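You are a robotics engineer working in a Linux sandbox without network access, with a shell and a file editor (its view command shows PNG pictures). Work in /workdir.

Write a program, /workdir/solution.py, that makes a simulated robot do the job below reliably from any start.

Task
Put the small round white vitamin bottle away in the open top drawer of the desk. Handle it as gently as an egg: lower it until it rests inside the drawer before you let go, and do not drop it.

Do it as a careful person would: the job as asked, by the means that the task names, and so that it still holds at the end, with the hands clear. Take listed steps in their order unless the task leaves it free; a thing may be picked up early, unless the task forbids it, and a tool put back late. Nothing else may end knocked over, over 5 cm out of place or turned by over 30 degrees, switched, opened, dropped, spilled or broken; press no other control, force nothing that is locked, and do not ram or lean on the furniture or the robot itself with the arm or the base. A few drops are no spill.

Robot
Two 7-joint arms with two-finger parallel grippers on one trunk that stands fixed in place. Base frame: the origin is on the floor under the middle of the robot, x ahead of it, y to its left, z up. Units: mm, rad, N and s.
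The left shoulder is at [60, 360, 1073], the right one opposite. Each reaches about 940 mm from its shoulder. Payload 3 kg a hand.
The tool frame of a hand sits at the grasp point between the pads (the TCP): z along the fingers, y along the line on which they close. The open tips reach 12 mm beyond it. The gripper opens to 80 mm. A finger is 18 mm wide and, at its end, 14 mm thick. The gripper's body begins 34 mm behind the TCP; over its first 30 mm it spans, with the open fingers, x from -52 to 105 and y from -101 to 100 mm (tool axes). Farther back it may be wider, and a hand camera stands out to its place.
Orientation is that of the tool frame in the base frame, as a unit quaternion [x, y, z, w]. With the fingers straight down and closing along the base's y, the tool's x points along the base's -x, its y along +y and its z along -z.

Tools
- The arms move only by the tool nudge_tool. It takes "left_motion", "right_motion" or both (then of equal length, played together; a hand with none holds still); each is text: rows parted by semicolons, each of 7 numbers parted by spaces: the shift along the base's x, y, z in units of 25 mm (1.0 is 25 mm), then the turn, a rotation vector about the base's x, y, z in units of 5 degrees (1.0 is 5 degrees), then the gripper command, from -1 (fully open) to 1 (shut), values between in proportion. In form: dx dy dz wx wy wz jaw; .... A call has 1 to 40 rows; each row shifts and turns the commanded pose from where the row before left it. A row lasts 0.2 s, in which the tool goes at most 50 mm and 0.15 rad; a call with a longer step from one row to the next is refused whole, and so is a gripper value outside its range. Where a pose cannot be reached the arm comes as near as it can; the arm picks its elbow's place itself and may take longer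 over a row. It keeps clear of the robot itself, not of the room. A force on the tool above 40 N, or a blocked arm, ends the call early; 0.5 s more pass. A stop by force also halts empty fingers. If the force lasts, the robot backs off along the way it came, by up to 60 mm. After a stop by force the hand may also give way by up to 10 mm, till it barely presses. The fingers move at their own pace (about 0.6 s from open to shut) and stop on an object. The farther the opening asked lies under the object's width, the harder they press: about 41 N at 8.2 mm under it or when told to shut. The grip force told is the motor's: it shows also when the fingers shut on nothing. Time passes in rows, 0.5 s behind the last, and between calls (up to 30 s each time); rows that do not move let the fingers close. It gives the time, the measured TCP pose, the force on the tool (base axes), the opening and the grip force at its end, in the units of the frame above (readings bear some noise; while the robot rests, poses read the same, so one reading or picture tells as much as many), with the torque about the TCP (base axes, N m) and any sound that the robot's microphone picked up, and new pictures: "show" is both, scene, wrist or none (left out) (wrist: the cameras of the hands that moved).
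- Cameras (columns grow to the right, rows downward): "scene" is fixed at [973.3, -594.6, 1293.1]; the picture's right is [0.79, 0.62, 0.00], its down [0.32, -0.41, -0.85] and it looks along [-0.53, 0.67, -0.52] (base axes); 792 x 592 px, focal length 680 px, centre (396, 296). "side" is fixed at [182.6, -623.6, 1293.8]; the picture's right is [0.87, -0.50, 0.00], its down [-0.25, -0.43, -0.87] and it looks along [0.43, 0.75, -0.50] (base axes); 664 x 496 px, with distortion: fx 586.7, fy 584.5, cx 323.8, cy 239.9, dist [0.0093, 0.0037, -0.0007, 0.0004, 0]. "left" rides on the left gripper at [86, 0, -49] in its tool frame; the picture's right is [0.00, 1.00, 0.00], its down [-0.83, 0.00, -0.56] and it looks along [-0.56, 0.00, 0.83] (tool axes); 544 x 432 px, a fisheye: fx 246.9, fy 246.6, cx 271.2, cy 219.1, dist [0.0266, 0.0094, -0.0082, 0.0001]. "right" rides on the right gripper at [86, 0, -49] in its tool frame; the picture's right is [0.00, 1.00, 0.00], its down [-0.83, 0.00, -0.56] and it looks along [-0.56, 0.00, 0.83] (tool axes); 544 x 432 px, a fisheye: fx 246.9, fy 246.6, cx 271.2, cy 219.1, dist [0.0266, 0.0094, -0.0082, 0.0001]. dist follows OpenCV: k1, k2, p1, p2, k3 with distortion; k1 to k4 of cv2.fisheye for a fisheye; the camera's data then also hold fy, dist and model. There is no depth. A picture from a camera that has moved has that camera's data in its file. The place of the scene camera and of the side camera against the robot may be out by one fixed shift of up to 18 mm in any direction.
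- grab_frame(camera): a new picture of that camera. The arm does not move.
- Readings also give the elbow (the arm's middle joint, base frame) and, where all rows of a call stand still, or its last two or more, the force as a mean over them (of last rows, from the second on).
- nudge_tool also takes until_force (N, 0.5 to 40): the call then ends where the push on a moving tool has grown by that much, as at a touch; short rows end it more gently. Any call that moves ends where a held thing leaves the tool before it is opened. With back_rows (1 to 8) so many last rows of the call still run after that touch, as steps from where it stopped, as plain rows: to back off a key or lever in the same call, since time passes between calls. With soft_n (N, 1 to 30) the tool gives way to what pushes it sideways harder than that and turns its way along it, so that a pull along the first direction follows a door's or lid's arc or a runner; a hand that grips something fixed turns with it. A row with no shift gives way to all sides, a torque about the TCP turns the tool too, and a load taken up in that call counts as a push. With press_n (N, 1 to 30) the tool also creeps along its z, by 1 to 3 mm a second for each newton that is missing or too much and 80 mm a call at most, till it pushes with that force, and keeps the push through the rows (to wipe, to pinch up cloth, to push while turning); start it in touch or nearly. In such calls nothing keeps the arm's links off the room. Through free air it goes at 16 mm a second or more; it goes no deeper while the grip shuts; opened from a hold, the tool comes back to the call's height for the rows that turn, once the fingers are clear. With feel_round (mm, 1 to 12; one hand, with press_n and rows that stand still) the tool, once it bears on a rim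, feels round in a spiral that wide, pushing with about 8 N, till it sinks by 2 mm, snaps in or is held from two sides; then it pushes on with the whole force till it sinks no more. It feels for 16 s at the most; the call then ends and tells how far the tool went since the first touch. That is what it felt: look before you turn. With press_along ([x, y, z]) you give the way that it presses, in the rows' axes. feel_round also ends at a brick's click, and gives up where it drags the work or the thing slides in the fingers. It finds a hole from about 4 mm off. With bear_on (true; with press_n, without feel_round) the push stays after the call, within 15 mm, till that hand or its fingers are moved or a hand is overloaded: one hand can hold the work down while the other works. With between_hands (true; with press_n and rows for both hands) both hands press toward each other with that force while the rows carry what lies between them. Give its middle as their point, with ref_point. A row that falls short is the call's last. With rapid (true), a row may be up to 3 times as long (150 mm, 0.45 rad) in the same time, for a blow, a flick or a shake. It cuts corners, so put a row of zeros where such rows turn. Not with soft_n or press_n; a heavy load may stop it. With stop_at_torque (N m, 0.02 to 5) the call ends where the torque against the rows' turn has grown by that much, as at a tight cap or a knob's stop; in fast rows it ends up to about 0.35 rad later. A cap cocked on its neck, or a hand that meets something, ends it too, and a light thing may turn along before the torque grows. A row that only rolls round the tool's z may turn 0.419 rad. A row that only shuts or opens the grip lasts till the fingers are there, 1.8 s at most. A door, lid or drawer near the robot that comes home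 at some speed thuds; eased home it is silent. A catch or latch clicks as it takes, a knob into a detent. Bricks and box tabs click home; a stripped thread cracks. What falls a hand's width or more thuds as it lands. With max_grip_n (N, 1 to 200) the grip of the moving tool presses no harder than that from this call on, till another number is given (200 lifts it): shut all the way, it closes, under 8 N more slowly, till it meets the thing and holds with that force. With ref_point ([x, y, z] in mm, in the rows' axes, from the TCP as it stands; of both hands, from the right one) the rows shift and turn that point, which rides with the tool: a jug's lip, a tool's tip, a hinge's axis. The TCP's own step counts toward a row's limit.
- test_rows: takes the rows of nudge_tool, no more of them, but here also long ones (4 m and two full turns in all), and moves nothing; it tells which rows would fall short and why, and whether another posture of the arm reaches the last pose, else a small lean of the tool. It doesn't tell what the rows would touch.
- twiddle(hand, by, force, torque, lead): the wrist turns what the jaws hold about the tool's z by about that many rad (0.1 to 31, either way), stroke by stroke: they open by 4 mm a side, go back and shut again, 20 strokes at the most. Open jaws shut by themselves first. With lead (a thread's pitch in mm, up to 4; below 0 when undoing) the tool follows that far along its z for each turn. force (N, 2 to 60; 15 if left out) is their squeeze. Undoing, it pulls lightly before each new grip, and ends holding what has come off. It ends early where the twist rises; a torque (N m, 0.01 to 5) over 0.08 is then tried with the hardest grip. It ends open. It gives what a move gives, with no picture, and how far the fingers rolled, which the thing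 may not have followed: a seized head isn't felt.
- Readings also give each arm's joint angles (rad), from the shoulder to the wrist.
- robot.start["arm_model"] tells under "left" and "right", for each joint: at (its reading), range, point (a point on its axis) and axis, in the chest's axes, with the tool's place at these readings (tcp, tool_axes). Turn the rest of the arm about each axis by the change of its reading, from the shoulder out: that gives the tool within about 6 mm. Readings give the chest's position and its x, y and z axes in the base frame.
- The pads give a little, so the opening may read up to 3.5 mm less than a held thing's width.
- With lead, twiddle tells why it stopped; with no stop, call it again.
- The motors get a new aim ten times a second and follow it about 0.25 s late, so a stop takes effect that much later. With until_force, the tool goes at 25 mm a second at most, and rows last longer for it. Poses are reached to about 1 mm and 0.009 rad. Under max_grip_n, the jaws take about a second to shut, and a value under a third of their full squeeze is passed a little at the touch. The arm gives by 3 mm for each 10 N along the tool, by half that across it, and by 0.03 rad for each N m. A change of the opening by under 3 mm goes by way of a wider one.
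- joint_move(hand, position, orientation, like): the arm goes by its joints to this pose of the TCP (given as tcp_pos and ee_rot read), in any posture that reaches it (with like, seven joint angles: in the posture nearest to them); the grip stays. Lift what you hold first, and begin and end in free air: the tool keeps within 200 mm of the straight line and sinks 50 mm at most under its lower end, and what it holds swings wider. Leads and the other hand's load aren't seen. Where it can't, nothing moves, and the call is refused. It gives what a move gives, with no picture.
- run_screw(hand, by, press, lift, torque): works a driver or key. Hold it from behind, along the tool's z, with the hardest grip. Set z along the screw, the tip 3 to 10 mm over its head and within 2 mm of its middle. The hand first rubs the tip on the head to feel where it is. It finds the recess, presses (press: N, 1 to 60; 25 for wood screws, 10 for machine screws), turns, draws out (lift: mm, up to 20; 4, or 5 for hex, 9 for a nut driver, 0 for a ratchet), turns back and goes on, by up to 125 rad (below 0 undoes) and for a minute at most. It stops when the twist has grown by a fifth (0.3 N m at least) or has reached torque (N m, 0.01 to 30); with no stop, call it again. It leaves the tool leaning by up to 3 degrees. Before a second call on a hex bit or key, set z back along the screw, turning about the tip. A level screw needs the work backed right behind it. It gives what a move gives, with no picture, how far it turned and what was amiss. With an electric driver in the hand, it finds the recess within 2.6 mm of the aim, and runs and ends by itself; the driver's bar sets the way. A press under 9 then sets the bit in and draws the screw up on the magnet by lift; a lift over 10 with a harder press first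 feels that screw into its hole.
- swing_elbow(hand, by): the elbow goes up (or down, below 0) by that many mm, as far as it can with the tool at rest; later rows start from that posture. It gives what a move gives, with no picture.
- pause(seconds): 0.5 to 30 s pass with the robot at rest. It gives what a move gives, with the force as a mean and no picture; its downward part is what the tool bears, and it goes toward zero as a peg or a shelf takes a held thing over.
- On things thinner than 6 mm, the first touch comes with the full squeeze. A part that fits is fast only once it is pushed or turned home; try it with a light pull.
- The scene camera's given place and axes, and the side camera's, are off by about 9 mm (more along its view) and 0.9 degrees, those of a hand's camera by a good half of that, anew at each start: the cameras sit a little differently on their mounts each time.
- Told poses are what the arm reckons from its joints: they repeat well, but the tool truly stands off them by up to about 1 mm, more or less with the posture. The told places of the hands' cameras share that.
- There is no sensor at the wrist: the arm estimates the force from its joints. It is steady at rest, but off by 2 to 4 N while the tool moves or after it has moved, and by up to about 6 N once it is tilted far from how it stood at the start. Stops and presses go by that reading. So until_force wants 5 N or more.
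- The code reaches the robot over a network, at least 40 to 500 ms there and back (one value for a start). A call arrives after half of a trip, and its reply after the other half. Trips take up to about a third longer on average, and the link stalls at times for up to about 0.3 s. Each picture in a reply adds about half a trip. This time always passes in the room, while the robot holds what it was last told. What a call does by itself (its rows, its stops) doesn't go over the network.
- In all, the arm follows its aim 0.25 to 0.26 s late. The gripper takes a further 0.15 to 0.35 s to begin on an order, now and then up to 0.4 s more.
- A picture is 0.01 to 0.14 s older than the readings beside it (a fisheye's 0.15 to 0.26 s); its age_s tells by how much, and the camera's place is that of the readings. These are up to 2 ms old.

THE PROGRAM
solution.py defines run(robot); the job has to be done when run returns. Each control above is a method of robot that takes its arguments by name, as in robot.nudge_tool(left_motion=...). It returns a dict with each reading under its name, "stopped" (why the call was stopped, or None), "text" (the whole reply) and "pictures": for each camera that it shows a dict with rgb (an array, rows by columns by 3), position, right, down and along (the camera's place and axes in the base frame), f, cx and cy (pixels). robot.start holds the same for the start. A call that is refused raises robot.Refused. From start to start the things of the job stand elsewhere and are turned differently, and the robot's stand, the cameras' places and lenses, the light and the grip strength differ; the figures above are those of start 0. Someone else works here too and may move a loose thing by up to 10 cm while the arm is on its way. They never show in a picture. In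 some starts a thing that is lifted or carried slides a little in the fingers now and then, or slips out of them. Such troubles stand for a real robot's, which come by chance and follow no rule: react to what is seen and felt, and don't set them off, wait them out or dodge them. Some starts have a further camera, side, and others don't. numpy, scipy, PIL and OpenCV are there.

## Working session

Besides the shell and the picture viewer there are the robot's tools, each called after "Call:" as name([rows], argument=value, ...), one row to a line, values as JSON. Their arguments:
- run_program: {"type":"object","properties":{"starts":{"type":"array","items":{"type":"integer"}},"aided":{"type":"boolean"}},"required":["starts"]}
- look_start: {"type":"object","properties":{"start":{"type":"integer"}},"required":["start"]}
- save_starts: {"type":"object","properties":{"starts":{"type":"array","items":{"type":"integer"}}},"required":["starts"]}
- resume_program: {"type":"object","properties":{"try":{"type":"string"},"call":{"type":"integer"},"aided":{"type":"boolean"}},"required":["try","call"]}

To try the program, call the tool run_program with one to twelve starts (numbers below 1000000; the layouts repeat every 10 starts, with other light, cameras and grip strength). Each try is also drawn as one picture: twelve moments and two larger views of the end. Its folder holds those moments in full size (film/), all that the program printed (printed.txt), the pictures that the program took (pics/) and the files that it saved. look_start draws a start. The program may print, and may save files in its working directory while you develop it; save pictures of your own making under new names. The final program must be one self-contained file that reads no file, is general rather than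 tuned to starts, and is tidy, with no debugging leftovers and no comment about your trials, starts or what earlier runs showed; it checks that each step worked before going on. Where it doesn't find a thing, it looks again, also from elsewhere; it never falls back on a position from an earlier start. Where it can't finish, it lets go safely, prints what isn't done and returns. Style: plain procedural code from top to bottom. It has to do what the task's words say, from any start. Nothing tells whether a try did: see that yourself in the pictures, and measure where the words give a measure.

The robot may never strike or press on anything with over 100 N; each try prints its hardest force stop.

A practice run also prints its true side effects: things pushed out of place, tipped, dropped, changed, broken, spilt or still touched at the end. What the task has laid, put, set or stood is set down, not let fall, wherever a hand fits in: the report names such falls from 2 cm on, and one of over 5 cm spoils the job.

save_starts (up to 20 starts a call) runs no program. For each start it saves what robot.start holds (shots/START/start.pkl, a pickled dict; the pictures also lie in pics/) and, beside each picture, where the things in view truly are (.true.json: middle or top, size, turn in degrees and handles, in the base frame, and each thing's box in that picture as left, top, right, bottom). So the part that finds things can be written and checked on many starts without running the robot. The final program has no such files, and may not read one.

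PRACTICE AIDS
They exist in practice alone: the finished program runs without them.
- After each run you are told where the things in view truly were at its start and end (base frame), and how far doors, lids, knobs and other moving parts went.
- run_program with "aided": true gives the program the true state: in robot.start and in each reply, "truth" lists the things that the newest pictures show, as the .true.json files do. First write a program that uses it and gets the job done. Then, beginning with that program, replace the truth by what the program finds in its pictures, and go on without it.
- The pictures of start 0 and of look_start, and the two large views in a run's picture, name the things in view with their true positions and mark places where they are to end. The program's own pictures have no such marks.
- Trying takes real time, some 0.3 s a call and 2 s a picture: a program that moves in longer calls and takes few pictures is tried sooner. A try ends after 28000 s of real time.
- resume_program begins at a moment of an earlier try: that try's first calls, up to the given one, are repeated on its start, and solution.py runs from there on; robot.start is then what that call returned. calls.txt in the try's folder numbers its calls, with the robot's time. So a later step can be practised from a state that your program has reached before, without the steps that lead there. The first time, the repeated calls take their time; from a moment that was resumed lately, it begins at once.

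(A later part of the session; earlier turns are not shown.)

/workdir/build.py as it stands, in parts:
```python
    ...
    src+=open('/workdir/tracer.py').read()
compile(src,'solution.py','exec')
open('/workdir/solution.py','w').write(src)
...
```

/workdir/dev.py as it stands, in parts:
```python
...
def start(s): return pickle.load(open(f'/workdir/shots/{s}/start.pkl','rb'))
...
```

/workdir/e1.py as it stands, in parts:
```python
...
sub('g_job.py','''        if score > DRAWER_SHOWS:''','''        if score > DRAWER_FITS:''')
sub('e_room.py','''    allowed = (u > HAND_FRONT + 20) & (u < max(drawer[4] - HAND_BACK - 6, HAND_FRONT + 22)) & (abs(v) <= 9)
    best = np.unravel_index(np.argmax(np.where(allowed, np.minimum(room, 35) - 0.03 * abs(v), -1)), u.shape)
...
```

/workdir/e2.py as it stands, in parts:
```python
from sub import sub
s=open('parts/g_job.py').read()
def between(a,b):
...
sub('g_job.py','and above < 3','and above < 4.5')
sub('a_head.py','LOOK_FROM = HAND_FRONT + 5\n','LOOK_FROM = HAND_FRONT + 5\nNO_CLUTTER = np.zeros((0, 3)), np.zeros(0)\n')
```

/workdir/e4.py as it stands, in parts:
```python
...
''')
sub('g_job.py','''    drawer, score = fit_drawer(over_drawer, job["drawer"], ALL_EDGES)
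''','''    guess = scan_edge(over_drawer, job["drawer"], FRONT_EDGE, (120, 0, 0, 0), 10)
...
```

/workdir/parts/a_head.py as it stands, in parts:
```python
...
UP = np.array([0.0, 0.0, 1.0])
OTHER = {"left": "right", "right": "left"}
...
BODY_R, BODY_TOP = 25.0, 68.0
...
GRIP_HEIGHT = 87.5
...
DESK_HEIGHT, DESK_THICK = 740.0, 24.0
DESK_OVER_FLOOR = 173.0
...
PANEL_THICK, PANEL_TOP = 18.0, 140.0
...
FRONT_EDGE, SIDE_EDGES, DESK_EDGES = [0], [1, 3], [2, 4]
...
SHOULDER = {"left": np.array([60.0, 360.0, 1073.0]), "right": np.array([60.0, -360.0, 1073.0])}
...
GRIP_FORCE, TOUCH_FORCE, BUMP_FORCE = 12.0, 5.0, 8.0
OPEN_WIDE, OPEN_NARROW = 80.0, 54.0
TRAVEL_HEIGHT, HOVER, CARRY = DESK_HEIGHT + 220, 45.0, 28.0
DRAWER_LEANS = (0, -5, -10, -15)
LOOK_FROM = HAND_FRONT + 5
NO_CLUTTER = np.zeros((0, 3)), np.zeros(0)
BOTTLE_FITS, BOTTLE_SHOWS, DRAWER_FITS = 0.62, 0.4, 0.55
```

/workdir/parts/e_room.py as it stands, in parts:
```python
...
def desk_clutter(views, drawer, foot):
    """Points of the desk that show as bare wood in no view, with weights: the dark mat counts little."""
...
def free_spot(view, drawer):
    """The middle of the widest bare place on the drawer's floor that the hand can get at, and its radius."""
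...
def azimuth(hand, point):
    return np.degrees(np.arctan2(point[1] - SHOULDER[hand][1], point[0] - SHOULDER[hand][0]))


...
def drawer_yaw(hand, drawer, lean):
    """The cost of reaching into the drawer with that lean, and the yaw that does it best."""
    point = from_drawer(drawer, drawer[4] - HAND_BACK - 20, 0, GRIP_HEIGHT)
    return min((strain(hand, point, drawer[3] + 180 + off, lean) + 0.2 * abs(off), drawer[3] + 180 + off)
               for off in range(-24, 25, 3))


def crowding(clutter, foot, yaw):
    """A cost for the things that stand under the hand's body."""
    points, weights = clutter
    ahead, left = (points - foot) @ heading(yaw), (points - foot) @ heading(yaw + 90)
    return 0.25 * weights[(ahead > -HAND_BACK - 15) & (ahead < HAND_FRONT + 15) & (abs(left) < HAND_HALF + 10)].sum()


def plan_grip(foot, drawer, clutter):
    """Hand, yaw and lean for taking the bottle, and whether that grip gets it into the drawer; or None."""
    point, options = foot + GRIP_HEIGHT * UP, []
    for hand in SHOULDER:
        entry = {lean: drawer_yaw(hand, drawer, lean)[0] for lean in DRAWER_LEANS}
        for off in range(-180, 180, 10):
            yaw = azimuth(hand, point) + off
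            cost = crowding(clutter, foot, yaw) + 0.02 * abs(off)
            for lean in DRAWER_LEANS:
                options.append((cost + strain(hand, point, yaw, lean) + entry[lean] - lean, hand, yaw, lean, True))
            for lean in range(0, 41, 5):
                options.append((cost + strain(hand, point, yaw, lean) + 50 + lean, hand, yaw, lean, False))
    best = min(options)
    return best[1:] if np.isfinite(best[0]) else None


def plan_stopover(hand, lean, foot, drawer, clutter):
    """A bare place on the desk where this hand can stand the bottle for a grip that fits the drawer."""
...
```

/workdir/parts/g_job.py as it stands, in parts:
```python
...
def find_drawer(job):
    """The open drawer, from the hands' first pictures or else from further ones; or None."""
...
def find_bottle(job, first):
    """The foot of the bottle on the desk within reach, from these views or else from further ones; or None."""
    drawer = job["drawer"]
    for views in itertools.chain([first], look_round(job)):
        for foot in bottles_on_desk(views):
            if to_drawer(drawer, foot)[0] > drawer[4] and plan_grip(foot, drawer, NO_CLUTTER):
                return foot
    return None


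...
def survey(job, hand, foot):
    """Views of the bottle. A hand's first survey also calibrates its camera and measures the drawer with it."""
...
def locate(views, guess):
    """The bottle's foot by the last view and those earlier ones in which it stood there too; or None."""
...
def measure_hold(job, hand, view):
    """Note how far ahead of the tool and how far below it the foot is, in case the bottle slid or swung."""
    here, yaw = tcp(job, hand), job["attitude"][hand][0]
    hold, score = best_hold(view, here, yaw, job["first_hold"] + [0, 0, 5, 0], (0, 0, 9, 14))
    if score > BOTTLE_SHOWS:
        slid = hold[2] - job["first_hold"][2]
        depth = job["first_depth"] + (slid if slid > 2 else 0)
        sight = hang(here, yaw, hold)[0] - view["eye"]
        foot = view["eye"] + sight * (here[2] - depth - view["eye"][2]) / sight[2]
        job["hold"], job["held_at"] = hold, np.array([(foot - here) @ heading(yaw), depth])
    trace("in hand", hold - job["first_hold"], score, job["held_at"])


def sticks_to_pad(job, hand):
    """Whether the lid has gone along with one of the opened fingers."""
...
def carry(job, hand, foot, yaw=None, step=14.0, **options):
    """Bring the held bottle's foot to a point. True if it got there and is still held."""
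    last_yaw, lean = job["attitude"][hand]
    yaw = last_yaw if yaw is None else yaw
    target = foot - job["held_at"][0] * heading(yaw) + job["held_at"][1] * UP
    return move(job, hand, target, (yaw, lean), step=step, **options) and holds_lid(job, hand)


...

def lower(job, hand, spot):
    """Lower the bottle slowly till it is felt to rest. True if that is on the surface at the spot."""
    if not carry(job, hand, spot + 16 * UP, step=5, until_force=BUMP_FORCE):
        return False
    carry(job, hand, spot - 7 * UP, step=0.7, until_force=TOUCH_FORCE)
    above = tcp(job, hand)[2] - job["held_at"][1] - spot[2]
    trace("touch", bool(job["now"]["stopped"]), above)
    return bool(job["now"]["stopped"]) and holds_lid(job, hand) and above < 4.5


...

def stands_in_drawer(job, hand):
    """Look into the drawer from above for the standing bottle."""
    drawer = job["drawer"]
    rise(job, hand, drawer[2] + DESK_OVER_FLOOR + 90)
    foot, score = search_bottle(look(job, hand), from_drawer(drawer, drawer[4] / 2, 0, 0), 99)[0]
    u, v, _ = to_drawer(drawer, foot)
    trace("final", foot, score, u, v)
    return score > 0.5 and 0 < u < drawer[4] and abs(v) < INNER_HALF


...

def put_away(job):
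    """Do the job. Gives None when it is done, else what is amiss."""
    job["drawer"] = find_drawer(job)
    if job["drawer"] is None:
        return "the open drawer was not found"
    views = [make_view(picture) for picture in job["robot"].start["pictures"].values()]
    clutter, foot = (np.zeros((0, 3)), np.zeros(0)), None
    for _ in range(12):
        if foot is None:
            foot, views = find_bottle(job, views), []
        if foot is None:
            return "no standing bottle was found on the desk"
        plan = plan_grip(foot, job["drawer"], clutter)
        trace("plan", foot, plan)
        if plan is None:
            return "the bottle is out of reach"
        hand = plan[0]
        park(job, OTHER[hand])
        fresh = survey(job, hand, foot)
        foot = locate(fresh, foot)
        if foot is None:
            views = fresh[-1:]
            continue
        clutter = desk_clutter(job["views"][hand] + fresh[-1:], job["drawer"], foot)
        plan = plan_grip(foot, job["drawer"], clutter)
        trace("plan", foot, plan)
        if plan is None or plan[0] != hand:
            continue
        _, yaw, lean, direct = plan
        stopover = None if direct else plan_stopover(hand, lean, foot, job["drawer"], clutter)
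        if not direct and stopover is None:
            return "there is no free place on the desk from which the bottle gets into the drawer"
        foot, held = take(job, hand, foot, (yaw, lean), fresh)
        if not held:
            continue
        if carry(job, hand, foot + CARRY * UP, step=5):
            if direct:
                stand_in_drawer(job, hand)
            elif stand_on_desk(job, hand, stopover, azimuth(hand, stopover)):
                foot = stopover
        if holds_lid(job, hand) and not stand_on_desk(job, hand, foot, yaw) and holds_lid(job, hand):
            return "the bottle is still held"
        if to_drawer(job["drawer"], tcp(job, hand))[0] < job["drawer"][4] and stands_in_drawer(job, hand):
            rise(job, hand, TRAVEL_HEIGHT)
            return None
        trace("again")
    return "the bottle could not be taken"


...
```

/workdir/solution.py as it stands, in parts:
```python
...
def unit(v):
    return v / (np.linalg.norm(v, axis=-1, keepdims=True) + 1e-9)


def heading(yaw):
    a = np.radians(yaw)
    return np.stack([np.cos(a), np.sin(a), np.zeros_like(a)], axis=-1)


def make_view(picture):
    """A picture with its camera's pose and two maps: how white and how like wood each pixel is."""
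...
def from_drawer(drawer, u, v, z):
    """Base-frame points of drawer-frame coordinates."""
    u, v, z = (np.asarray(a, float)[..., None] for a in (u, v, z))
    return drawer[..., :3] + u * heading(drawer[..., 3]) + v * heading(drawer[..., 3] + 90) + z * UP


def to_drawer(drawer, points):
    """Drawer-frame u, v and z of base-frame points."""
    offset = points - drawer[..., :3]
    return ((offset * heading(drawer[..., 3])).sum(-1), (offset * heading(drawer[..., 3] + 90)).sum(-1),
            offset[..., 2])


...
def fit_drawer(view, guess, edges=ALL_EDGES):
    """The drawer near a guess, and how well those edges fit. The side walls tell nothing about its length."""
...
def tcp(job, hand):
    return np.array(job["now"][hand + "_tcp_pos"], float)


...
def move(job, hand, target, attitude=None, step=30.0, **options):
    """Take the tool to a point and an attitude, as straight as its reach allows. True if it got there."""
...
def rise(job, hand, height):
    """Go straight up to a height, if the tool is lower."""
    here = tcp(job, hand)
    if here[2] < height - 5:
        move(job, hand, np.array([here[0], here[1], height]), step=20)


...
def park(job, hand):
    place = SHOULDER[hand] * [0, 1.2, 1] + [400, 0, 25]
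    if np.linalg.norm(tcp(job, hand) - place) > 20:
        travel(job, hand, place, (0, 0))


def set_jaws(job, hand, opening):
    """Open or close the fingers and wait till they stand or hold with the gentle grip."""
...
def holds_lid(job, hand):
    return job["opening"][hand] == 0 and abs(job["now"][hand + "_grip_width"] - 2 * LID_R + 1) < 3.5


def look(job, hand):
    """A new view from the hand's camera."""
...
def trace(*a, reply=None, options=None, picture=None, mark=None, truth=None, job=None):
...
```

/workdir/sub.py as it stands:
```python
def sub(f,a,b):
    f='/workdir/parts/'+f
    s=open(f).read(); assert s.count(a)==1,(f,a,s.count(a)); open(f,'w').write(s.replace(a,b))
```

```bash
cd /workdir && cat > e5.py <<'E'
from sub import sub
s=open('parts/g_job.py').read()
def between(a,b):
    i=s.index(a); return s[i:s.index(b,i)]
sub('g_job.py','job["first_hold"] + [0, 0, 5, 0], (0, 0, 9, 14))','job["first_hold"] + [0, 0, 8, 0], (0, 0, 12, 14))')
sub('g_job.py',between('def lower','def stands_in_drawer'),
'''def foot_height(job, hand):
    return tcp(job, hand)[2] - job["held_at"][1]


def lower(job, hand, spot):
    """Lower the bottle slowly till it is felt to rest. True if that is on the surface at the spot."""
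    if carry(job, hand, spot + 16 * UP, step=5, until_force=BUMP_FORCE):
        carry(job, hand, spot - 7 * UP, step=0.7, until_force=TOUCH_FORCE)
    trace("touch", bool(job["now"]["stopped"]), foot_height(job, hand) - spot[2])
    if not job["now"]["stopped"] or not holds_lid(job, hand):
        return False
    if foot_height(job, hand) > spot[2] + RESTS_WITHIN:
        measure_hold(job, hand, look(job, hand))
    return foot_height(job, hand) <= spot[2] + RESTS_WITHIN


def let_go(job, hand):
    """Open the fingers round the resting bottle and rise. A lid that clings to a pad is gripped lower first."""
    set_jaws(job, hand, OPEN_NARROW)
    for _ in range(4):
        if not sticks_to_pad(job, hand):
            break
        trace("SNAG")
        move(job, hand, tcp(job, hand) - max(job["held_at"][1] - GRIP_HEIGHT + 1, 1) * UP, step=0.7, until_force=10)
        set_jaws(job, hand, 0)
        measure_hold(job, hand, look(job, hand))
        set_jaws(job, hand, OPEN_NARROW)
    move(job, hand, tcp(job, hand) + HOVER * UP, step=5)


def stand_on_desk(job, hand, spot, yaw):
    """Carry the bottle low over the desk and stand it on a spot."""
    for _ in range(3):
        if holds_lid(job, hand) and carry_along(job, hand, [spot + CARRY * UP], yaw):
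            measure_hold(job, hand, look(job, hand))
            if lower(job, hand, spot):
                let_go(job, hand)


def stand_in_drawer(job, hand):
    """Carry the bottle along the desk and over the drawer, and stand it on a bare place of its floor.

    True if it was set down there. Otherwise it is back over the desk, unless it slipped from the fingers.
    """
    drawer = job["drawer"]
    yaw = drawer_yaw(hand, drawer, job["attitude"][hand][1])[1]
    side = np.clip(to_drawer(drawer, tcp(job, hand))[1], -30, 30)
    way = from_drawer(drawer, [drawer[4] + 35, LOOK_FROM], [side, 0], DESK_OVER_FLOOR + CARRY)
    offsets = (0, 0, -2, 2, -4, 4) if carry_along(job, hand, way, yaw) else ()
    for offset in offsets:
        carry(job, hand, from_drawer(drawer, LOOK_FROM, 0, PANEL_TOP), step=5, until_force=BUMP_FORCE)
        if job["now"]["stopped"] or not holds_lid(job, hand):
            break
        view = look(job, hand)
        measure_hold(job, hand, view)
        fitted, score = fit_drawer(view, drawer, SIDE_EDGES)
        trace("drawer", fitted, score)
        if score > DRAWER_FITS:
            drawer = job["drawer"] = fitted
        spot, room = free_spot(view, drawer)
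        trace("spot", spot, room, to_drawer(drawer, spot))
        if room < BODY_R - 6:
            break
        spot = spot + offset * heading(drawer[3])
        if carry(job, hand, spot + PANEL_TOP * UP, step=8) and lower(job, hand, spot):
            let_go(job, hand)
            return True
        if not holds_lid(job, hand) or not carry(job, hand, spot + PANEL_TOP * UP, step=8):
            break
    if holds_lid(job, hand):
        rise(job, hand, DESK_HEIGHT + CARRY + job["held_at"][1])
        carry_along(job, hand, way[:1], yaw)
    return False


''')
s=open('parts/g_job.py').read()
sub('g_job.py',s[s.index('def put_away'):],
'''def put_away(job):
    """Do the job. Gives None when it is done, else what is amiss."""
    job["drawer"] = find_drawer(job)
    if job["drawer"] is None:
        return "the open drawer was not found"
    views = [make_view(picture) for picture in job["robot"].start["pictures"].values()]
    clutter, foot, hand = NO_CLUTTER, None, None
    for _ in range(8):
        if foot is None or plan_grip(foot, job["drawer"], clutter, hand) is None:
            foot = find_bottle(job, views[-4:])
        if foot is None:
            return "no bottle was found standing on the desk within reach"
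        hand = plan_grip(foot, job["drawer"], clutter, hand)[0]
        park(job, OTHER[hand])
        views = survey(job, hand, foot)
        foot = locate(views, foot)
        if foot is None:
            continue
        clutter = desk_clutter(job["views"][hand] + views[-1:], job["drawer"], foot)
        plan = plan_grip(foot, job["drawer"], clutter, hand)
        trace("plan", foot, plan)
        if plan is None or plan[0] != hand:
            continue
        _, yaw, lean, direct = plan
        stopover = None if direct else plan_stopover(hand, lean, foot, job["drawer"], clutter)
        if not direct and stopover is None:
            return "there is no free place on the desk from which the bottle gets into the drawer"
        foot, held = take(job, hand, foot, (yaw, lean), views)
        views = []
        if not held:
            continue

        lifted = carry(job, hand, foot + CARRY * UP, step=5)
        set_down = lifted and direct and stand_in_drawer(job, hand)
        if lifted and not direct:
            stand_on_desk(job, hand, stopover, azimuth(hand, stopover))
        if holds_lid(job, hand):
            stand_on_desk(job, hand, foot, yaw)
            del job["views"][hand][1:]
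        if holds_lid(job, hand):
            break
        if to_drawer(job["drawer"], tcp(job, hand))[0] < job["drawer"][4] - BODY_R:
            if not stands_in_drawer(job, hand):
                return "the bottle has left the hand and is not seen standing in the drawer"
            return None if set_down else "the bottle stands in the drawer, but it slipped from the fingers"
        foot = tcp(job, hand) * [1, 1, 0] + DESK_HEIGHT * UP
        trace("again")
    return "the bottle could not be brought into the drawer"


def clear_hands(job):
    """Stand a bottle that is still held on whatever is under it, and take both hands up."""
    for hand in SHOULDER:
        if holds_lid(job, hand):
            move(job, hand, tcp(job, hand) - TRAVEL_OVER_DESK * UP, step=0.7, until_force=TOUCH_FORCE)
            let_go(job, hand)
        rise(job, hand, TRAVEL_HEIGHT)


def run(robot):
    hands = list(SHOULDER)
    job = {"robot": robot, "now": robot.start,
           "opening": {hand: OPEN_WIDE for hand in hands},
           "attitude": {hand: (0, 0) for hand in hands},
           "mount": {hand: np.zeros(6) for hand in hands},
           "views": {hand: [make_view(robot.start["pictures"][hand])] for hand in hands}}
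    amiss = put_away(job)
    clear_hands(job)
    print(f"Not done: {amiss}." if amiss else "The bottle stands in the drawer.")
''')
sub('g_job.py','tcp(job, hand) - TRAVEL_OVER_DESK * UP','tcp(job, hand) - (DESK_OVER_FLOOR + 2 * CARRY) * UP')
sub('g_job.py','find_bottle(job, views[-4:])','find_bottle(job, views)')
sub('g_job.py','''        if foot is None:
            continue
        clutter''','''        if foot is None:
            views = views[-1:]
            continue
        clutter''')
sub('g_job.py','plan_grip(foot, drawer, NO_CLUTTER)','plan_grip(foot, drawer, NO_CLUTTER, None)')
sub('e_room.py','def plan_grip(foot, drawer, clutter):','def plan_grip(foot, drawer, clutter, hand_at_work):')
sub('e_room.py','cost = crowding(clutter, foot, yaw) + 0.02 * abs(off)','cost = crowding(clutter, foot, yaw) + 0.02 * abs(off) + 8 * (hand != hand_at_work)')
sub('a_head.py','TRAVEL_HEIGHT, HOVER, CARRY = DESK_HEIGHT + 220, 45.0, 28.0','TRAVEL_HEIGHT, HOVER, CARRY, RESTS_WITHIN = DESK_HEIGHT + 220, 45.0, 28.0, 4.5')
E
python e5.py && python build.py
cat > faults.py <<'E'


# ---- practice only: faults made with the robot's own moves, chosen by the start's picture-free marker file
import os
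_F = {'done': False}
FAULT = FAULT_TABLE
_carry, _take, _carry_along = carry, take, carry_along
def _fault(job):
    return FAULT
def _slide(job, hand, mm):
    set_jaws(job, hand, OPEN_NARROW); move(job, hand, tcp(job, hand) + mm * UP, step=2)
    set_jaws(job, hand, OPEN_NARROW - 4); set_jaws(job, hand, 0); trace('FAULT slide', mm)
def take(job, hand, foot, attitude, views):
    kind, arg = _fault(job)
    if kind == 'move' and not _F['done']:
        _F['done'] = True
        f, held = _take(job, hand, foot, attitude, views)
        d = job['drawer']; spot = f + arg[0] * heading(d[3]) + arg[1] * heading(d[3] + 90)
        _carry(job, hand, f + CARRY * UP, step=5); stand_on_desk(job, hand, spot, attitude[0]); trace('FAULT moved', spot)
    out = _take(job, hand, foot, attitude, views)
    if kind == 'slide' and out[1]: _slide(job, hand, arg)
    return out
def carry_along(job, hand, feet, yaw):
    kind, arg = _fault(job)
    if kind == 'slip' and not _F['done']:
        _F['done'] = True
        here = tcp(job, hand); to = unit((feet[0] - here) * [1, 1, 0]) * 14 / 25
        rows = [[*to, 0, 0, 0, 1]] * arg + [[*to, 0, 0, 0, -0.2]] * 6 + [[0] * 6 + [1]] * 4
        job['now'] = job['robot'].nudge_tool(**{hand + '_motion': ';'.join(' '.join('%.3f' % x for x in r) for r in rows)})
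        trace(hand, reply=job['now']); trace('FAULT slip')
        return False
    return _carry_along(job, hand, feet, yaw)
E
cat > fault.py <<'E'
import sys,subprocess
subprocess.run(['python','build.py'])
open('solution.py','a').write(open('faults.py').read().replace('FAULT_TABLE',sys.argv[1]))
E
python fault.py "('slide',5)"
```

```text
895 lines
895 lines
```

Call:
run_program(starts=[600085,777776,131], aided=true)

```text
start 600085: the program ran to its end; ended at 88 s after 42 calls; force stops 0; side effects: none; picture: runs/017_start600085/film.png
truly, at the start (base frame, mm): vitamin bottle middle [646.0, 95.0, 788.0], turned -14.0 degrees; top desk drawer top [711.0, -117.0, 567.0], turned -45.0 degrees; lid middle [646.0, 95.0, 830.0], turned -14.0 degrees; drinking straw middle [594.0, 508.0, 844.0], turned -47.0 degrees; ballpoint pen middle [599.0, 410.0, 746.0], turned 14.0 degrees; spare keycap middle [649.0, 403.0, 745.0], turned -10.0 degrees; plastic cup middle [611.0, 503.0, 820.0], turned -45.0 degrees; felt marker middle [584.0, 435.0, 746.0], turned -66.0 degrees; marker cap middle [633.0, 457.0, 747.0], turned -66.0 degrees; short pen middle [539.0, 476.0, 743.0], turned 73.0 degrees; earbud case lid middle [508.0, 499.0, 751.0], turned to -0.0 degrees (shut 0.0, open 105.0)
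truly, at the end (base frame, mm): vitamin bottle middle [659.0, -176.0, 615.0], turned -152.0 degrees; top desk drawer top [711.0, -117.0, 567.0], turned -45.0 degrees; lid middle [659.0, -176.0, 657.0], turned -152.0 degrees; drinking straw middle [594.0, 508.0, 844.0], turned -47.0 degrees; top desk drawer middle [691.0, -137.0, 609.0], slid to 280.0 (shut 0.0, open 290.0); plastic cup middle [611.0, 503.0, 820.0], turned -45.0 degrees; earbud case lid middle [508.0, 499.0, 751.0], turned to -0.0 degrees (shut 0.0, open 105.0); empty earbud case middle [508.0, 499.0, 744.0], turned -15.0 degrees; short pen middle [539.0, 476.0, 743.0], turned 73.0 degrees; eraser middle [687.0, -150.0, 573.0], turned -46.0 degrees; usb stick middle [630.0, -198.0, 571.0], turned -50.0 degrees; felt marker middle [584.0, 435.0, 746.0], turned -66.0 degrees; highlighter middle [736.0, -92.0, 576.0], turned -42.0 degrees; memory stick middle [557.0, 550.0, 745.0], turned 155.0 degrees; ballpoint pen middle [599.0, 410.0, 746.0], turned 14.0 degrees; taped cardboard box middle [419.0, 733.0, 817.0], turned -45.0 degrees
truly, parts that move: earbud case lid turns from 0 (shut) to 105 (open) degrees: -0 at the start, -0 to -0 on the way, -0 at the end; top desk drawer slides from 0 (shut) to 290 (open) mm: 280 at the start, 280 to 280 on the way, 280 at the end; low d synth key slides from 0 (shut) to 6 (open) mm: -0 at the start, -0 to -0 on the way, -0 at the end; low c synth key slides from 0 (shut) to 6 (open) mm: -0 at the start, -0 to -0 on the way, -0 at the end; low e synth key slides from 0 (shut) to 6 (open) mm: -0 at the start, -0 to -0 on the way, -0 at the end; low g synth key slides from 0 (shut) to 6 (open) mm: -0 at the start, -0 to -0 on the way, -0 at the end; low a synth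 key slides from 0 (shut) to 6 (open) mm: -0 at the start, -0 to -0 on the way, -0 at the end; middle d synth key slides from 0 (shut) to 6 (open) mm: -0 at the start, -0 to -0 on the way, -0 at the end
The bottle stands in the drawer.

start 777776: the program ran to its end; ended at 95 s after 41 calls; force stops 0; side effects: none; picture: runs/017_start777776/film.png
truly, at the start (base frame, mm): vitamin bottle middle [706.0, 155.0, 788.0], turned -84.0 degrees; top desk drawer top [747.0, -82.0, 567.0], turned -45.0 degrees; lid middle [706.0, 155.0, 830.0], turned -84.0 degrees; drinking straw middle [630.0, 543.0, 844.0], turned -47.0 degrees; ballpoint pen middle [635.0, 446.0, 746.0], turned 14.0 degrees; plastic cup middle [647.0, 538.0, 820.0], turned -45.0 degrees; felt marker middle [619.0, 470.0, 746.0], turned -66.0 degrees; spare keycap middle [684.0, 438.0, 745.0], turned -10.0 degrees; marker cap middle [669.0, 492.0, 747.0], turned -66.0 degrees; short pen middle [575.0, 511.0, 743.0], turned 73.0 degrees; earbud case lid middle [544.0, 534.0, 751.0], turned to -0.0 degrees (shut 0.0, open 105.0); empty earbud case middle [544.0, 534.0, 744.0], turned -15.0 degrees
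truly, at the end (base frame, mm): vitamin bottle middle [690.0, -137.0, 615.0], turned -70.0 degrees; top desk drawer top [747.0, -82.0, 567.0], turned -45.0 degrees; lid middle [690.0, -137.0, 657.0], turned -70.0 degrees; top desk drawer middle [726.0, -102.0, 609.0], slid to 280.0 (shut 0.0, open 290.0); drinking straw middle [630.0, 543.0, 844.0], turned -47.0 degrees; plastic cup middle [647.0, 538.0, 820.0], turned -45.0 degrees; earbud case lid middle [544.0, 534.0, 751.0], turned to -0.0 degrees (shut 0.0, open 105.0); eraser middle [723.0, -114.0, 573.0], turned -46.0 degrees; usb stick middle [665.0, -163.0, 571.0], turned -50.0 degrees; empty earbud case middle [544.0, 534.0, 744.0], turned -15.0 degrees; highlighter middle [771.0, -57.0, 576.0], turned -42.0 degrees; short pen middle [575.0, 511.0, 743.0], turned 73.0 degrees; felt marker middle [619.0, 470.0, 746.0], turned -66.0 degrees; ballpoint pen middle [635.0, 446.0, 746.0], turned 14.0 degrees; memory stick middle [592.0, 585.0, 745.0], turned 155.0 degrees; usb stick middle [829.0, -8.0, 571.0], turned -38.0 degrees
truly, parts that move: earbud case lid turns from 0 (shut) to 105 (open) degrees: -0 at the start, -0 to -0 on the way, -0 at the end; top desk drawer slides from 0 (shut) to 290 (open) mm: 280 at the start, 280 to 280 on the way, 280 at the end; low d synth key slides from 0 (shut) to 6 (open) mm: -0 at the start, -0 to -0 on the way, -0 at the end; low c synth key slides from 0 (shut) to 6 (open) mm: -0 at the start, -0 to -0 on the way, -0 at the end; low e synth key slides from 0 (shut) to 6 (open) mm: -0 at the start, -0 to -0 on the way, -0 at the end; low f synth key slides from 0 (shut) to 6 (open) mm: -0 at the start, -0 to -0 on the way, -0 at the end; low g synth key slides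 from 0 (shut) to 6 (open) mm: -0 at the start, -0 to -0 on the way, -0 at the end; low a synth key slides from 0 (shut) to 6 (open) mm: -0 at the start, -0 to -0 on the way, -0 at the end
The bottle stands in the drawer.

start 131: the program ran to its end; ended at 138 s after 66 calls; force stops 0; side effects: none; picture: runs/017_start131/film.png
truly, at the start (base frame, mm): vitamin bottle middle [861.0, 85.0, 788.0], turned -58.0 degrees; top desk drawer top [570.0, -186.0, 567.0], turned -90.0 degrees; lid middle [861.0, 85.0, 830.0], turned -58.0 degrees
truly, at the end (base frame, mm): vitamin bottle middle [491.0, -195.0, 615.0], turned 141.0 degrees; top desk drawer top [570.0, -186.0, 567.0], turned -90.0 degrees; lid middle [491.0, -195.0, 657.0], turned 141.0 degrees; top desk drawer middle [541.0, -186.0, 609.0], slid to 280.0 (shut 0.0, open 290.0); eraser middle [530.0, -192.0, 573.0], turned -91.0 degrees; usb stick middle [455.0, -186.0, 571.0], turned -95.0 degrees; highlighter middle [605.0, -186.0, 576.0], turned -87.0 degrees; usb stick middle [680.0, -192.0, 571.0], turned -83.0 degrees
truly, parts that move: top desk drawer slides from 0 (shut) to 290 (open) mm: 280 at the start, 280 to 280 on the way, 280 at the end; low c synth key slides from 0 (shut) to 6 (open) mm: -0 at the start, -0 to -0 on the way, -0 at the end; low d synth key slides from 0 (shut) to 6 (open) mm: -0 at the start, -0 to -0 on the way, -0 at the end; earbud case lid turns from 0 (shut) to 105 (open) degrees: -0 at the start, -0 to -0 on the way, -0 at the end; low e synth key slides from 0 (shut) to 6 (open) mm: -0 at the start, -0 to -0 on the way, -0 at the end; low c sharp synth key slides from 0 (shut) to 6 (open) mm: -0 at the start, -0 to -0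 on the way, -0 at the end; low f synth key slides from 0 (shut) to 6 (open) mm: -0 at the start, -0 to -0 on the way, -0 at the end; low d sharp synth key slides from 0 (shut) to 6 (open) mm: -0 at the start, -0 to -0 on the way, -0 at the end
The bottle stands in the drawer.
```

```bash
cd /workdir && python rep.py 017 | cut -c1-520; python fault.py "('slide',10)"
```

```text
017_start131 lv741.69 P:l,-18,20,F btw0.71 grip FAULT slide 5 hold[0.0, 0.0, 5.0, -0.33, 0.94, 1.23, 92.3] T-0.3 pads [0.92 0.36 0.3 ] again P:l,-21,0,T btw0.97 grip FAULT slide 5 hold[0.0, 0.0, 3.33, 0.0, 0.8, 0.0, 91.03] room25.1 u86.0 v-9 T1.47 pads [0.81 0.22 0.15] fin0.95 | j3 0.6 j7 -2.3
017_start600085 lv739.81 P:r,-12,0,T btw0.92 grip FAULT slide 5 hold[0.0, 0.0, 5.67, -0.67, 0.9, 0.88, 92.97] room25.2 u86.5 v-5 T-0.17 pads [0.66 0.24 0.16] fin0.89 | j3 0.8 j7 -3.1
017_start777776 lv738.5 P:r,198,-15,T btw0.92 grip FAULT slide 5 hold[0.0, 0.0, 4.33, 0.33, 0.88, -0.26, 91.93] room25.4 u87.0 v0 T0.47 pads [0.94 0.18 0.11] fin0.92 | j3 0.4 j7 -3.4
895 lines
```

Call:
run_program(starts=[600085,777776,131,138], aided=true)

```text
start 600085: the program ran to its end; ended at 90 s after 42 calls; force stops 0; side effects: none; picture: runs/018_start600085/film.png
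truly, at the start (base frame, mm): vitamin bottle middle [646.0, 95.0, 788.0], turned -14.0 degrees; top desk drawer top [711.0, -117.0, 567.0], turned -45.0 degrees; lid middle [646.0, 95.0, 830.0], turned -14.0 degrees; drinking straw middle [594.0, 508.0, 844.0], turned -47.0 degrees; ballpoint pen middle [599.0, 410.0, 746.0], turned 14.0 degrees; spare keycap middle [649.0, 403.0, 745.0], turned -10.0 degrees; plastic cup middle [611.0, 503.0, 820.0], turned -45.0 degrees; felt marker middle [584.0, 435.0, 746.0], turned -66.0 degrees; marker cap middle [633.0, 457.0, 747.0], turned -66.0 degrees; short pen middle [539.0, 476.0, 743.0], turned 73.0 degrees; earbud case lid middle [508.0, 499.0, 751.0], turned to -0.0 degrees (shut 0.0, open 105.0)
truly, at the end (base frame, mm): vitamin bottle middle [662.0, -179.0, 615.0], turned -151.0 degrees; top desk drawer top [711.0, -117.0, 567.0], turned -45.0 degrees; lid middle [662.0, -179.0, 657.0], turned -151.0 degrees; drinking straw middle [594.0, 508.0, 844.0], turned -47.0 degrees; top desk drawer middle [691.0, -137.0, 609.0], slid to 280.0 (shut 0.0, open 290.0); plastic cup middle [611.0, 503.0, 820.0], turned -45.0 degrees; earbud case lid middle [508.0, 499.0, 751.0], turned to -0.0 degrees (shut 0.0, open 105.0); empty earbud case middle [508.0, 499.0, 744.0], turned -15.0 degrees; short pen middle [539.0, 476.0, 743.0], turned 73.0 degrees; eraser middle [687.0, -150.0, 573.0], turned -46.0 degrees; usb stick middle [630.0, -198.0, 571.0], turned -50.0 degrees; felt marker middle [584.0, 435.0, 746.0], turned -66.0 degrees; highlighter middle [736.0, -92.0, 576.0], turned -42.0 degrees; memory stick middle [557.0, 550.0, 745.0], turned 155.0 degrees; ballpoint pen middle [599.0, 410.0, 746.0], turned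 14.0 degrees; taped cardboard box middle [419.0, 733.0, 817.0], turned -45.0 degrees
truly, parts that move: earbud case lid turns from 0 (shut) to 105 (open) degrees: -0 at the start, -0 to -0 on the way, -0 at the end; top desk drawer slides from 0 (shut) to 290 (open) mm: 280 at the start, 280 to 280 on the way, 280 at the end; low d synth key slides from 0 (shut) to 6 (open) mm: -0 at the start, -0 to -0 on the way, -0 at the end; low c synth key slides from 0 (shut) to 6 (open) mm: -0 at the start, -0 to -0 on the way, -0 at the end; low e synth key slides from 0 (shut) to 6 (open) mm: -0 at the start, -0 to -0 on the way, -0 at the end; low g synth key slides from 0 (shut) to 6 (open) mm: -0 at the start, -0 to -0 on the way, -0 at the end; low a synth key slides from 0 (shut) to 6 (open) mm: -0 at the start, -0 to -0 on the way, -0 at the end; middle d synth key slides from 0 (shut) to 6 (open) mm: -0 at the start, -0 to -0 on the way, -0 at the end
The bottle stands in the drawer.

start 777776: the program ran to its end; ended at 94 s after 41 calls; force stops 0; side effects: none; picture: runs/018_start777776/film.png
truly, at the start (base frame, mm): vitamin bottle middle [706.0, 155.0, 788.0], turned -84.0 degrees; top desk drawer top [747.0, -82.0, 567.0], turned -45.0 degrees; lid middle [706.0, 155.0, 830.0], turned -84.0 degrees; drinking straw middle [630.0, 543.0, 844.0], turned -47.0 degrees; ballpoint pen middle [635.0, 446.0, 746.0], turned 14.0 degrees; plastic cup middle [647.0, 538.0, 820.0], turned -45.0 degrees; felt marker middle [619.0, 470.0, 746.0], turned -66.0 degrees; spare keycap middle [684.0, 438.0, 745.0], turned -10.0 degrees; marker cap middle [669.0, 492.0, 747.0], turned -66.0 degrees; short pen middle [575.0, 511.0, 743.0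], turned 73.0 degrees; earbud case lid middle [544.0, 534.0, 751.0], turned to -0.0 degrees (shut 0.0, open 105.0); empty earbud case middle [544.0, 534.0, 744.0], turned -15.0 degrees
truly, at the end (base frame, mm): vitamin bottle middle [689.0, -138.0, 615.0], turned -60.0 degrees; top desk drawer top [747.0, -82.0, 567.0], turned -45.0 degrees; lid middle [689.0, -138.0, 657.0], turned -60.0 degrees; top desk drawer middle [726.0, -102.0, 609.0], slid to 280.0 (shut 0.0, open 290.0); drinking straw middle [630.0, 543.0, 844.0], turned -47.0 degrees; plastic cup middle [647.0, 538.0, 820.0], turned -45.0 degrees; earbud case lid middle [544.0, 534.0, 751.0], turned to -0.0 degrees (shut 0.0, open 105.0); eraser middle [723.0, -114.0, 573.0], turned -46.0 degrees; usb stick middle [665.0, -163.0, 571.0], turned -50.0 degrees; empty earbud case middle [544.0, 534.0, 744.0], turned -15.0 degrees; highlighter middle [771.0, -57.0, 576.0], turned -42.0 degrees; short pen middle [575.0, 511.0, 743.0], turned 73.0 degrees; felt marker middle [619.0, 470.0, 746.0], turned -66.0 degrees; ballpoint pen middle [635.0, 446.0, 746.0], turned 14.0 degrees; memory stick middle [592.0, 585.0, 745.0], turned 155.0 degrees; usb stick middle [829.0, -8.0, 571.0], turned -38.0 degrees
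truly, parts that move: earbud case lid turns from 0 (shut) to 105 (open) degrees: -0 at the start, -0 to -0 on the way, -0 at the end; top desk drawer slides from 0 (shut) to 290 (open) mm: 280 at the start, 280 to 280 on the way, 280 at the end; low d synth key slides from 0 (shut) to 6 (open) mm: -0 at the start, -0 to -0 on the way, -0 at the end; low c synth key slides from 0 (shut) to 6 (open) mm: -0 at the start, -0 to -0 on the way, -0 at the end; low e synth key slides from 0 (shut) to 6 (open) mm: -0 at the start, -0 to -0 on the way, -0 at the end; low f synth key slides from 0 (shut) to 6 (open) mm: -0 at the start, -0 to -0 on the way, -0 at the end; low g synth key slides from 0 (shut) to 6 (open) mm: -0 at the start, -0 to -0 on the way, -0 at the end; low a synth key slides from 0 (shut) to 6 (open) mm: -0 at the start, -0 to -0 on the way, -0 at the end
The bottle stands in the drawer.

start 131: the program ran to its end; ended at 141 s after 66 calls; force stops 0; side effects: none; picture: runs/018_start131/film.png
truly, at the start (base frame, mm): vitamin bottle middle [861.0, 85.0, 788.0], turned -58.0 degrees; top desk drawer top [570.0, -186.0, 567.0], turned -90.0 degrees; lid middle [861.0, 85.0, 830.0], turned -58.0 degrees
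truly, at the end (base frame, mm): vitamin bottle middle [491.0, -195.0, 615.0], turned 141.0 degrees; top desk drawer top [570.0, -186.0, 567.0], turned -90.0 degrees; lid middle [491.0, -195.0, 657.0], turned 141.0 degrees; top desk drawer middle [541.0, -186.0, 609.0], slid to 280.0 (shut 0.0, open 290.0); eraser middle [530.0, -192.0, 573.0], turned -91.0 degrees; usb stick middle [455.0, -186.0, 571.0], turned -95.0 degrees; highlighter middle [605.0, -186.0, 576.0], turned -87.0 degrees; usb stick middle [680.0, -192.0, 571.0], turned -83.0 degrees
truly, parts that move: top desk drawer slides from 0 (shut) to 290 (open) mm: 280 at the start, 280 to 280 on the way, 280 at the end; low c synth key slides from 0 (shut) to 6 (open) mm: -0 at the start, -0 to -0 on the way, -0 at the end; low d synth key slides from 0 (shut) to 6 (open) mm: -0 at the start, -0 to -0 on the way, -0 at the end; earbud case lid turns from 0 (shut) to 105 (open) degrees: -0 at the start, -0 to -0 on the way, -0 at the end; low e synth key slides from 0 (shut) to 6 (open) mm: -0 at the start, -0 to -0 on the way, -0 at the end; low c sharp synth key slides from 0 (shut) to 6 (open) mm: -0 at the start, -0 to -0 on the way, -0 at the end; low f synth key slides from 0 (shut) to 6 (open) mm: -0 at the start, -0 to -0 on the way, -0 at the end; low d sharp synth key slides from 0 (shut) to 6 (open) mm: -0 at the start, -0 to -0 on the way, -0 at the end
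The bottle stands in the drawer.

start 138: the program ran to its end; ended at 161 s after 77 calls; force stops 0; side effects: none; picture: runs/018_start138/film.png
truly, at the start (base frame, mm): vitamin bottle middle [571.0, 342.0, 788.0], turned 105.0 degrees; top desk drawer top [782.0, -46.0, 567.0], turned -45.0 degrees; lid middle [571.0, 342.0, 830.0], turned 105.0 degrees; drinking straw middle [665.0, 579.0, 844.0], turned -47.0 degrees; ballpoint pen middle [670.0, 481.0, 746.0], turned 14.0 degrees; felt marker middle [654.0, 505.0, 746.0], turned -66.0 degrees; spare keycap middle [720.0, 474.0, 745.0], turned -10.0 degrees; plastic cup middle [682.0, 574.0, 820.0], turned -45.0 degrees; short pen middle [610.0, 547.0, 743.0], turned 73.0 degrees; marker cap middle [704.0, 527.0, 747.0], turned -66.0 degrees; earbud case lid middle [579.0, 569.0, 751.0], turned to -0.0 degrees (shut 0.0, open 105.0); empty earbud case middle [579.0, 569.0, 744.0], turned -15.0 degrees
truly, at the end (base frame, mm): vitamin bottle middle [727.0, -101.0, 615.0], turned 84.0 degrees; top desk drawer top [782.0, -46.0, 567.0], turned -45.0 degrees; lid middle [727.0, -101.0, 657.0], turned 84.0 degrees; top desk drawer middle [762.0, -67.0, 609.0], slid to 280.0 (shut 0.0, open 290.0); eraser middle [758.0, -79.0, 573.0], turned -46.0 degrees; usb stick middle [701.0, -128.0, 571.0], turned -50.0 degrees; drinking straw middle [665.0, 579.0, 844.0], turned -47.0 degrees; highlighter middle [807.0, -22.0, 576.0], turned -42.0 degrees; earbud case lid middle [579.0, 569.0, 751.0], turned to -0.0 degrees (shut 0.0, open 105.0); empty earbud case middle [579.0, 569.0, 744.0], turned -15.0 degrees; plastic cup middle [682.0, 574.0, 820.0], turned -45.0 degrees; short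 pen middle [610.0, 547.0, 743.0], turned 73.0 degrees; felt marker middle [654.0, 505.0, 746.0], turned -66.0 degrees; ballpoint pen middle [670.0, 481.0, 746.0], turned 14.0 degrees
truly, parts that move: earbud case lid turns from 0 (shut) to 105 (open) degrees: -0 at the start, -0 to -0 on the way, -0 at the end; top desk drawer slides from 0 (shut) to 290 (open) mm: 280 at the start, 280 to 280 on the way, 280 at the end; low c synth key slides from 0 (shut) to 6 (open) mm: -0 at the start, -0 to -0 on the way, -0 at the end; low d synth key slides from 0 (shut) to 6 (open) mm: -0 at the start, -0 to -0 on the way, -0 at the end; low e synth key slides from 0 (shut) to 6 (open) mm: -0 at the start, -0 to -0 on the way, -0 at the end; low a synth key slides from 0 (shut) to 6 (open) mm: -0 at the start, -0 to -0 on the way, -0 at the end; low g synth key slides from 0 (shut) to 6 (open) mm: -0 at the start, -0 to -0 on the way, -0 at the end; middle d synth key slides from 0 (shut) to 6 (open) mm: -0 at the start, -0 to -0 on the way, -0 at the end
The bottle stands in the drawer.
```

```bash
cd /workdir && python rep.py 018 | cut -c1-720
```

```text
018_start131 lv741.69 P:l,-18,20,F btw0.7 grip FAULT slide 10 hold[0.0, 0.0, 10.0, 0.0, 0.96, 0.7, 97.3] T0.5 pads [0.93 0.26 0.27] again P:l,-21,0,T btw0.97 grip FAULT slide 10 hold[0.0, 0.0, 10.33, -0.67, 0.95, 1.31, 98.03] room24.9 u86.0 v-9 T-0.43 pads [0.77 0.2  0.18] fin0.95 | j3 0.6 j7 -2.3
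018_start138 lv743.56 P:l,-2,0,F btw0.98 grip FAULT slide 10 hold[0.0, 0.0, 11.67, 0.0, 0.92, 0.33, 99.37] T-0.97 pads [0.97 0.18 0.22] again lv738.31 P:r,-133,-15,T btw0.66 grip FAULT slide 10 hold[0.0, 0.0, 11.67, 0.0, 0.94, 0.25, 98.97] room25.7 u88.0 v-0 T-1.37 pads [0.91 0.11 0.05] fin0.94 | j3 1.1 j7 -3.4
018_start600085 lv740.19 P:r,-12,0,T btw0.93 grip FAULT slide 10 hold[0.0, 0.0, 11.33, -0.33, 0.94, 1.52, 98.33] room25.2 u86.0 v-9 T-0.93 pads [0.54 0.22 0.15] fin0.87 | j3 0.8 j7 -3.1
018_start777776 lv738.69 P:r,188,-15,T btw0.91 grip FAULT slide 10 hold[0.0, 0.0, 9.33, 0.33, 0.87, -1.1, 97.03] room25.2 u87.5 v0 T0.77 pads [0.97 0.13 0.11] fin0.92 | j3 0.4 j7 -3.4
```

```bash
cd /workdir; python fault.py "('move',(65,70))"
```

```text
895 lines
```

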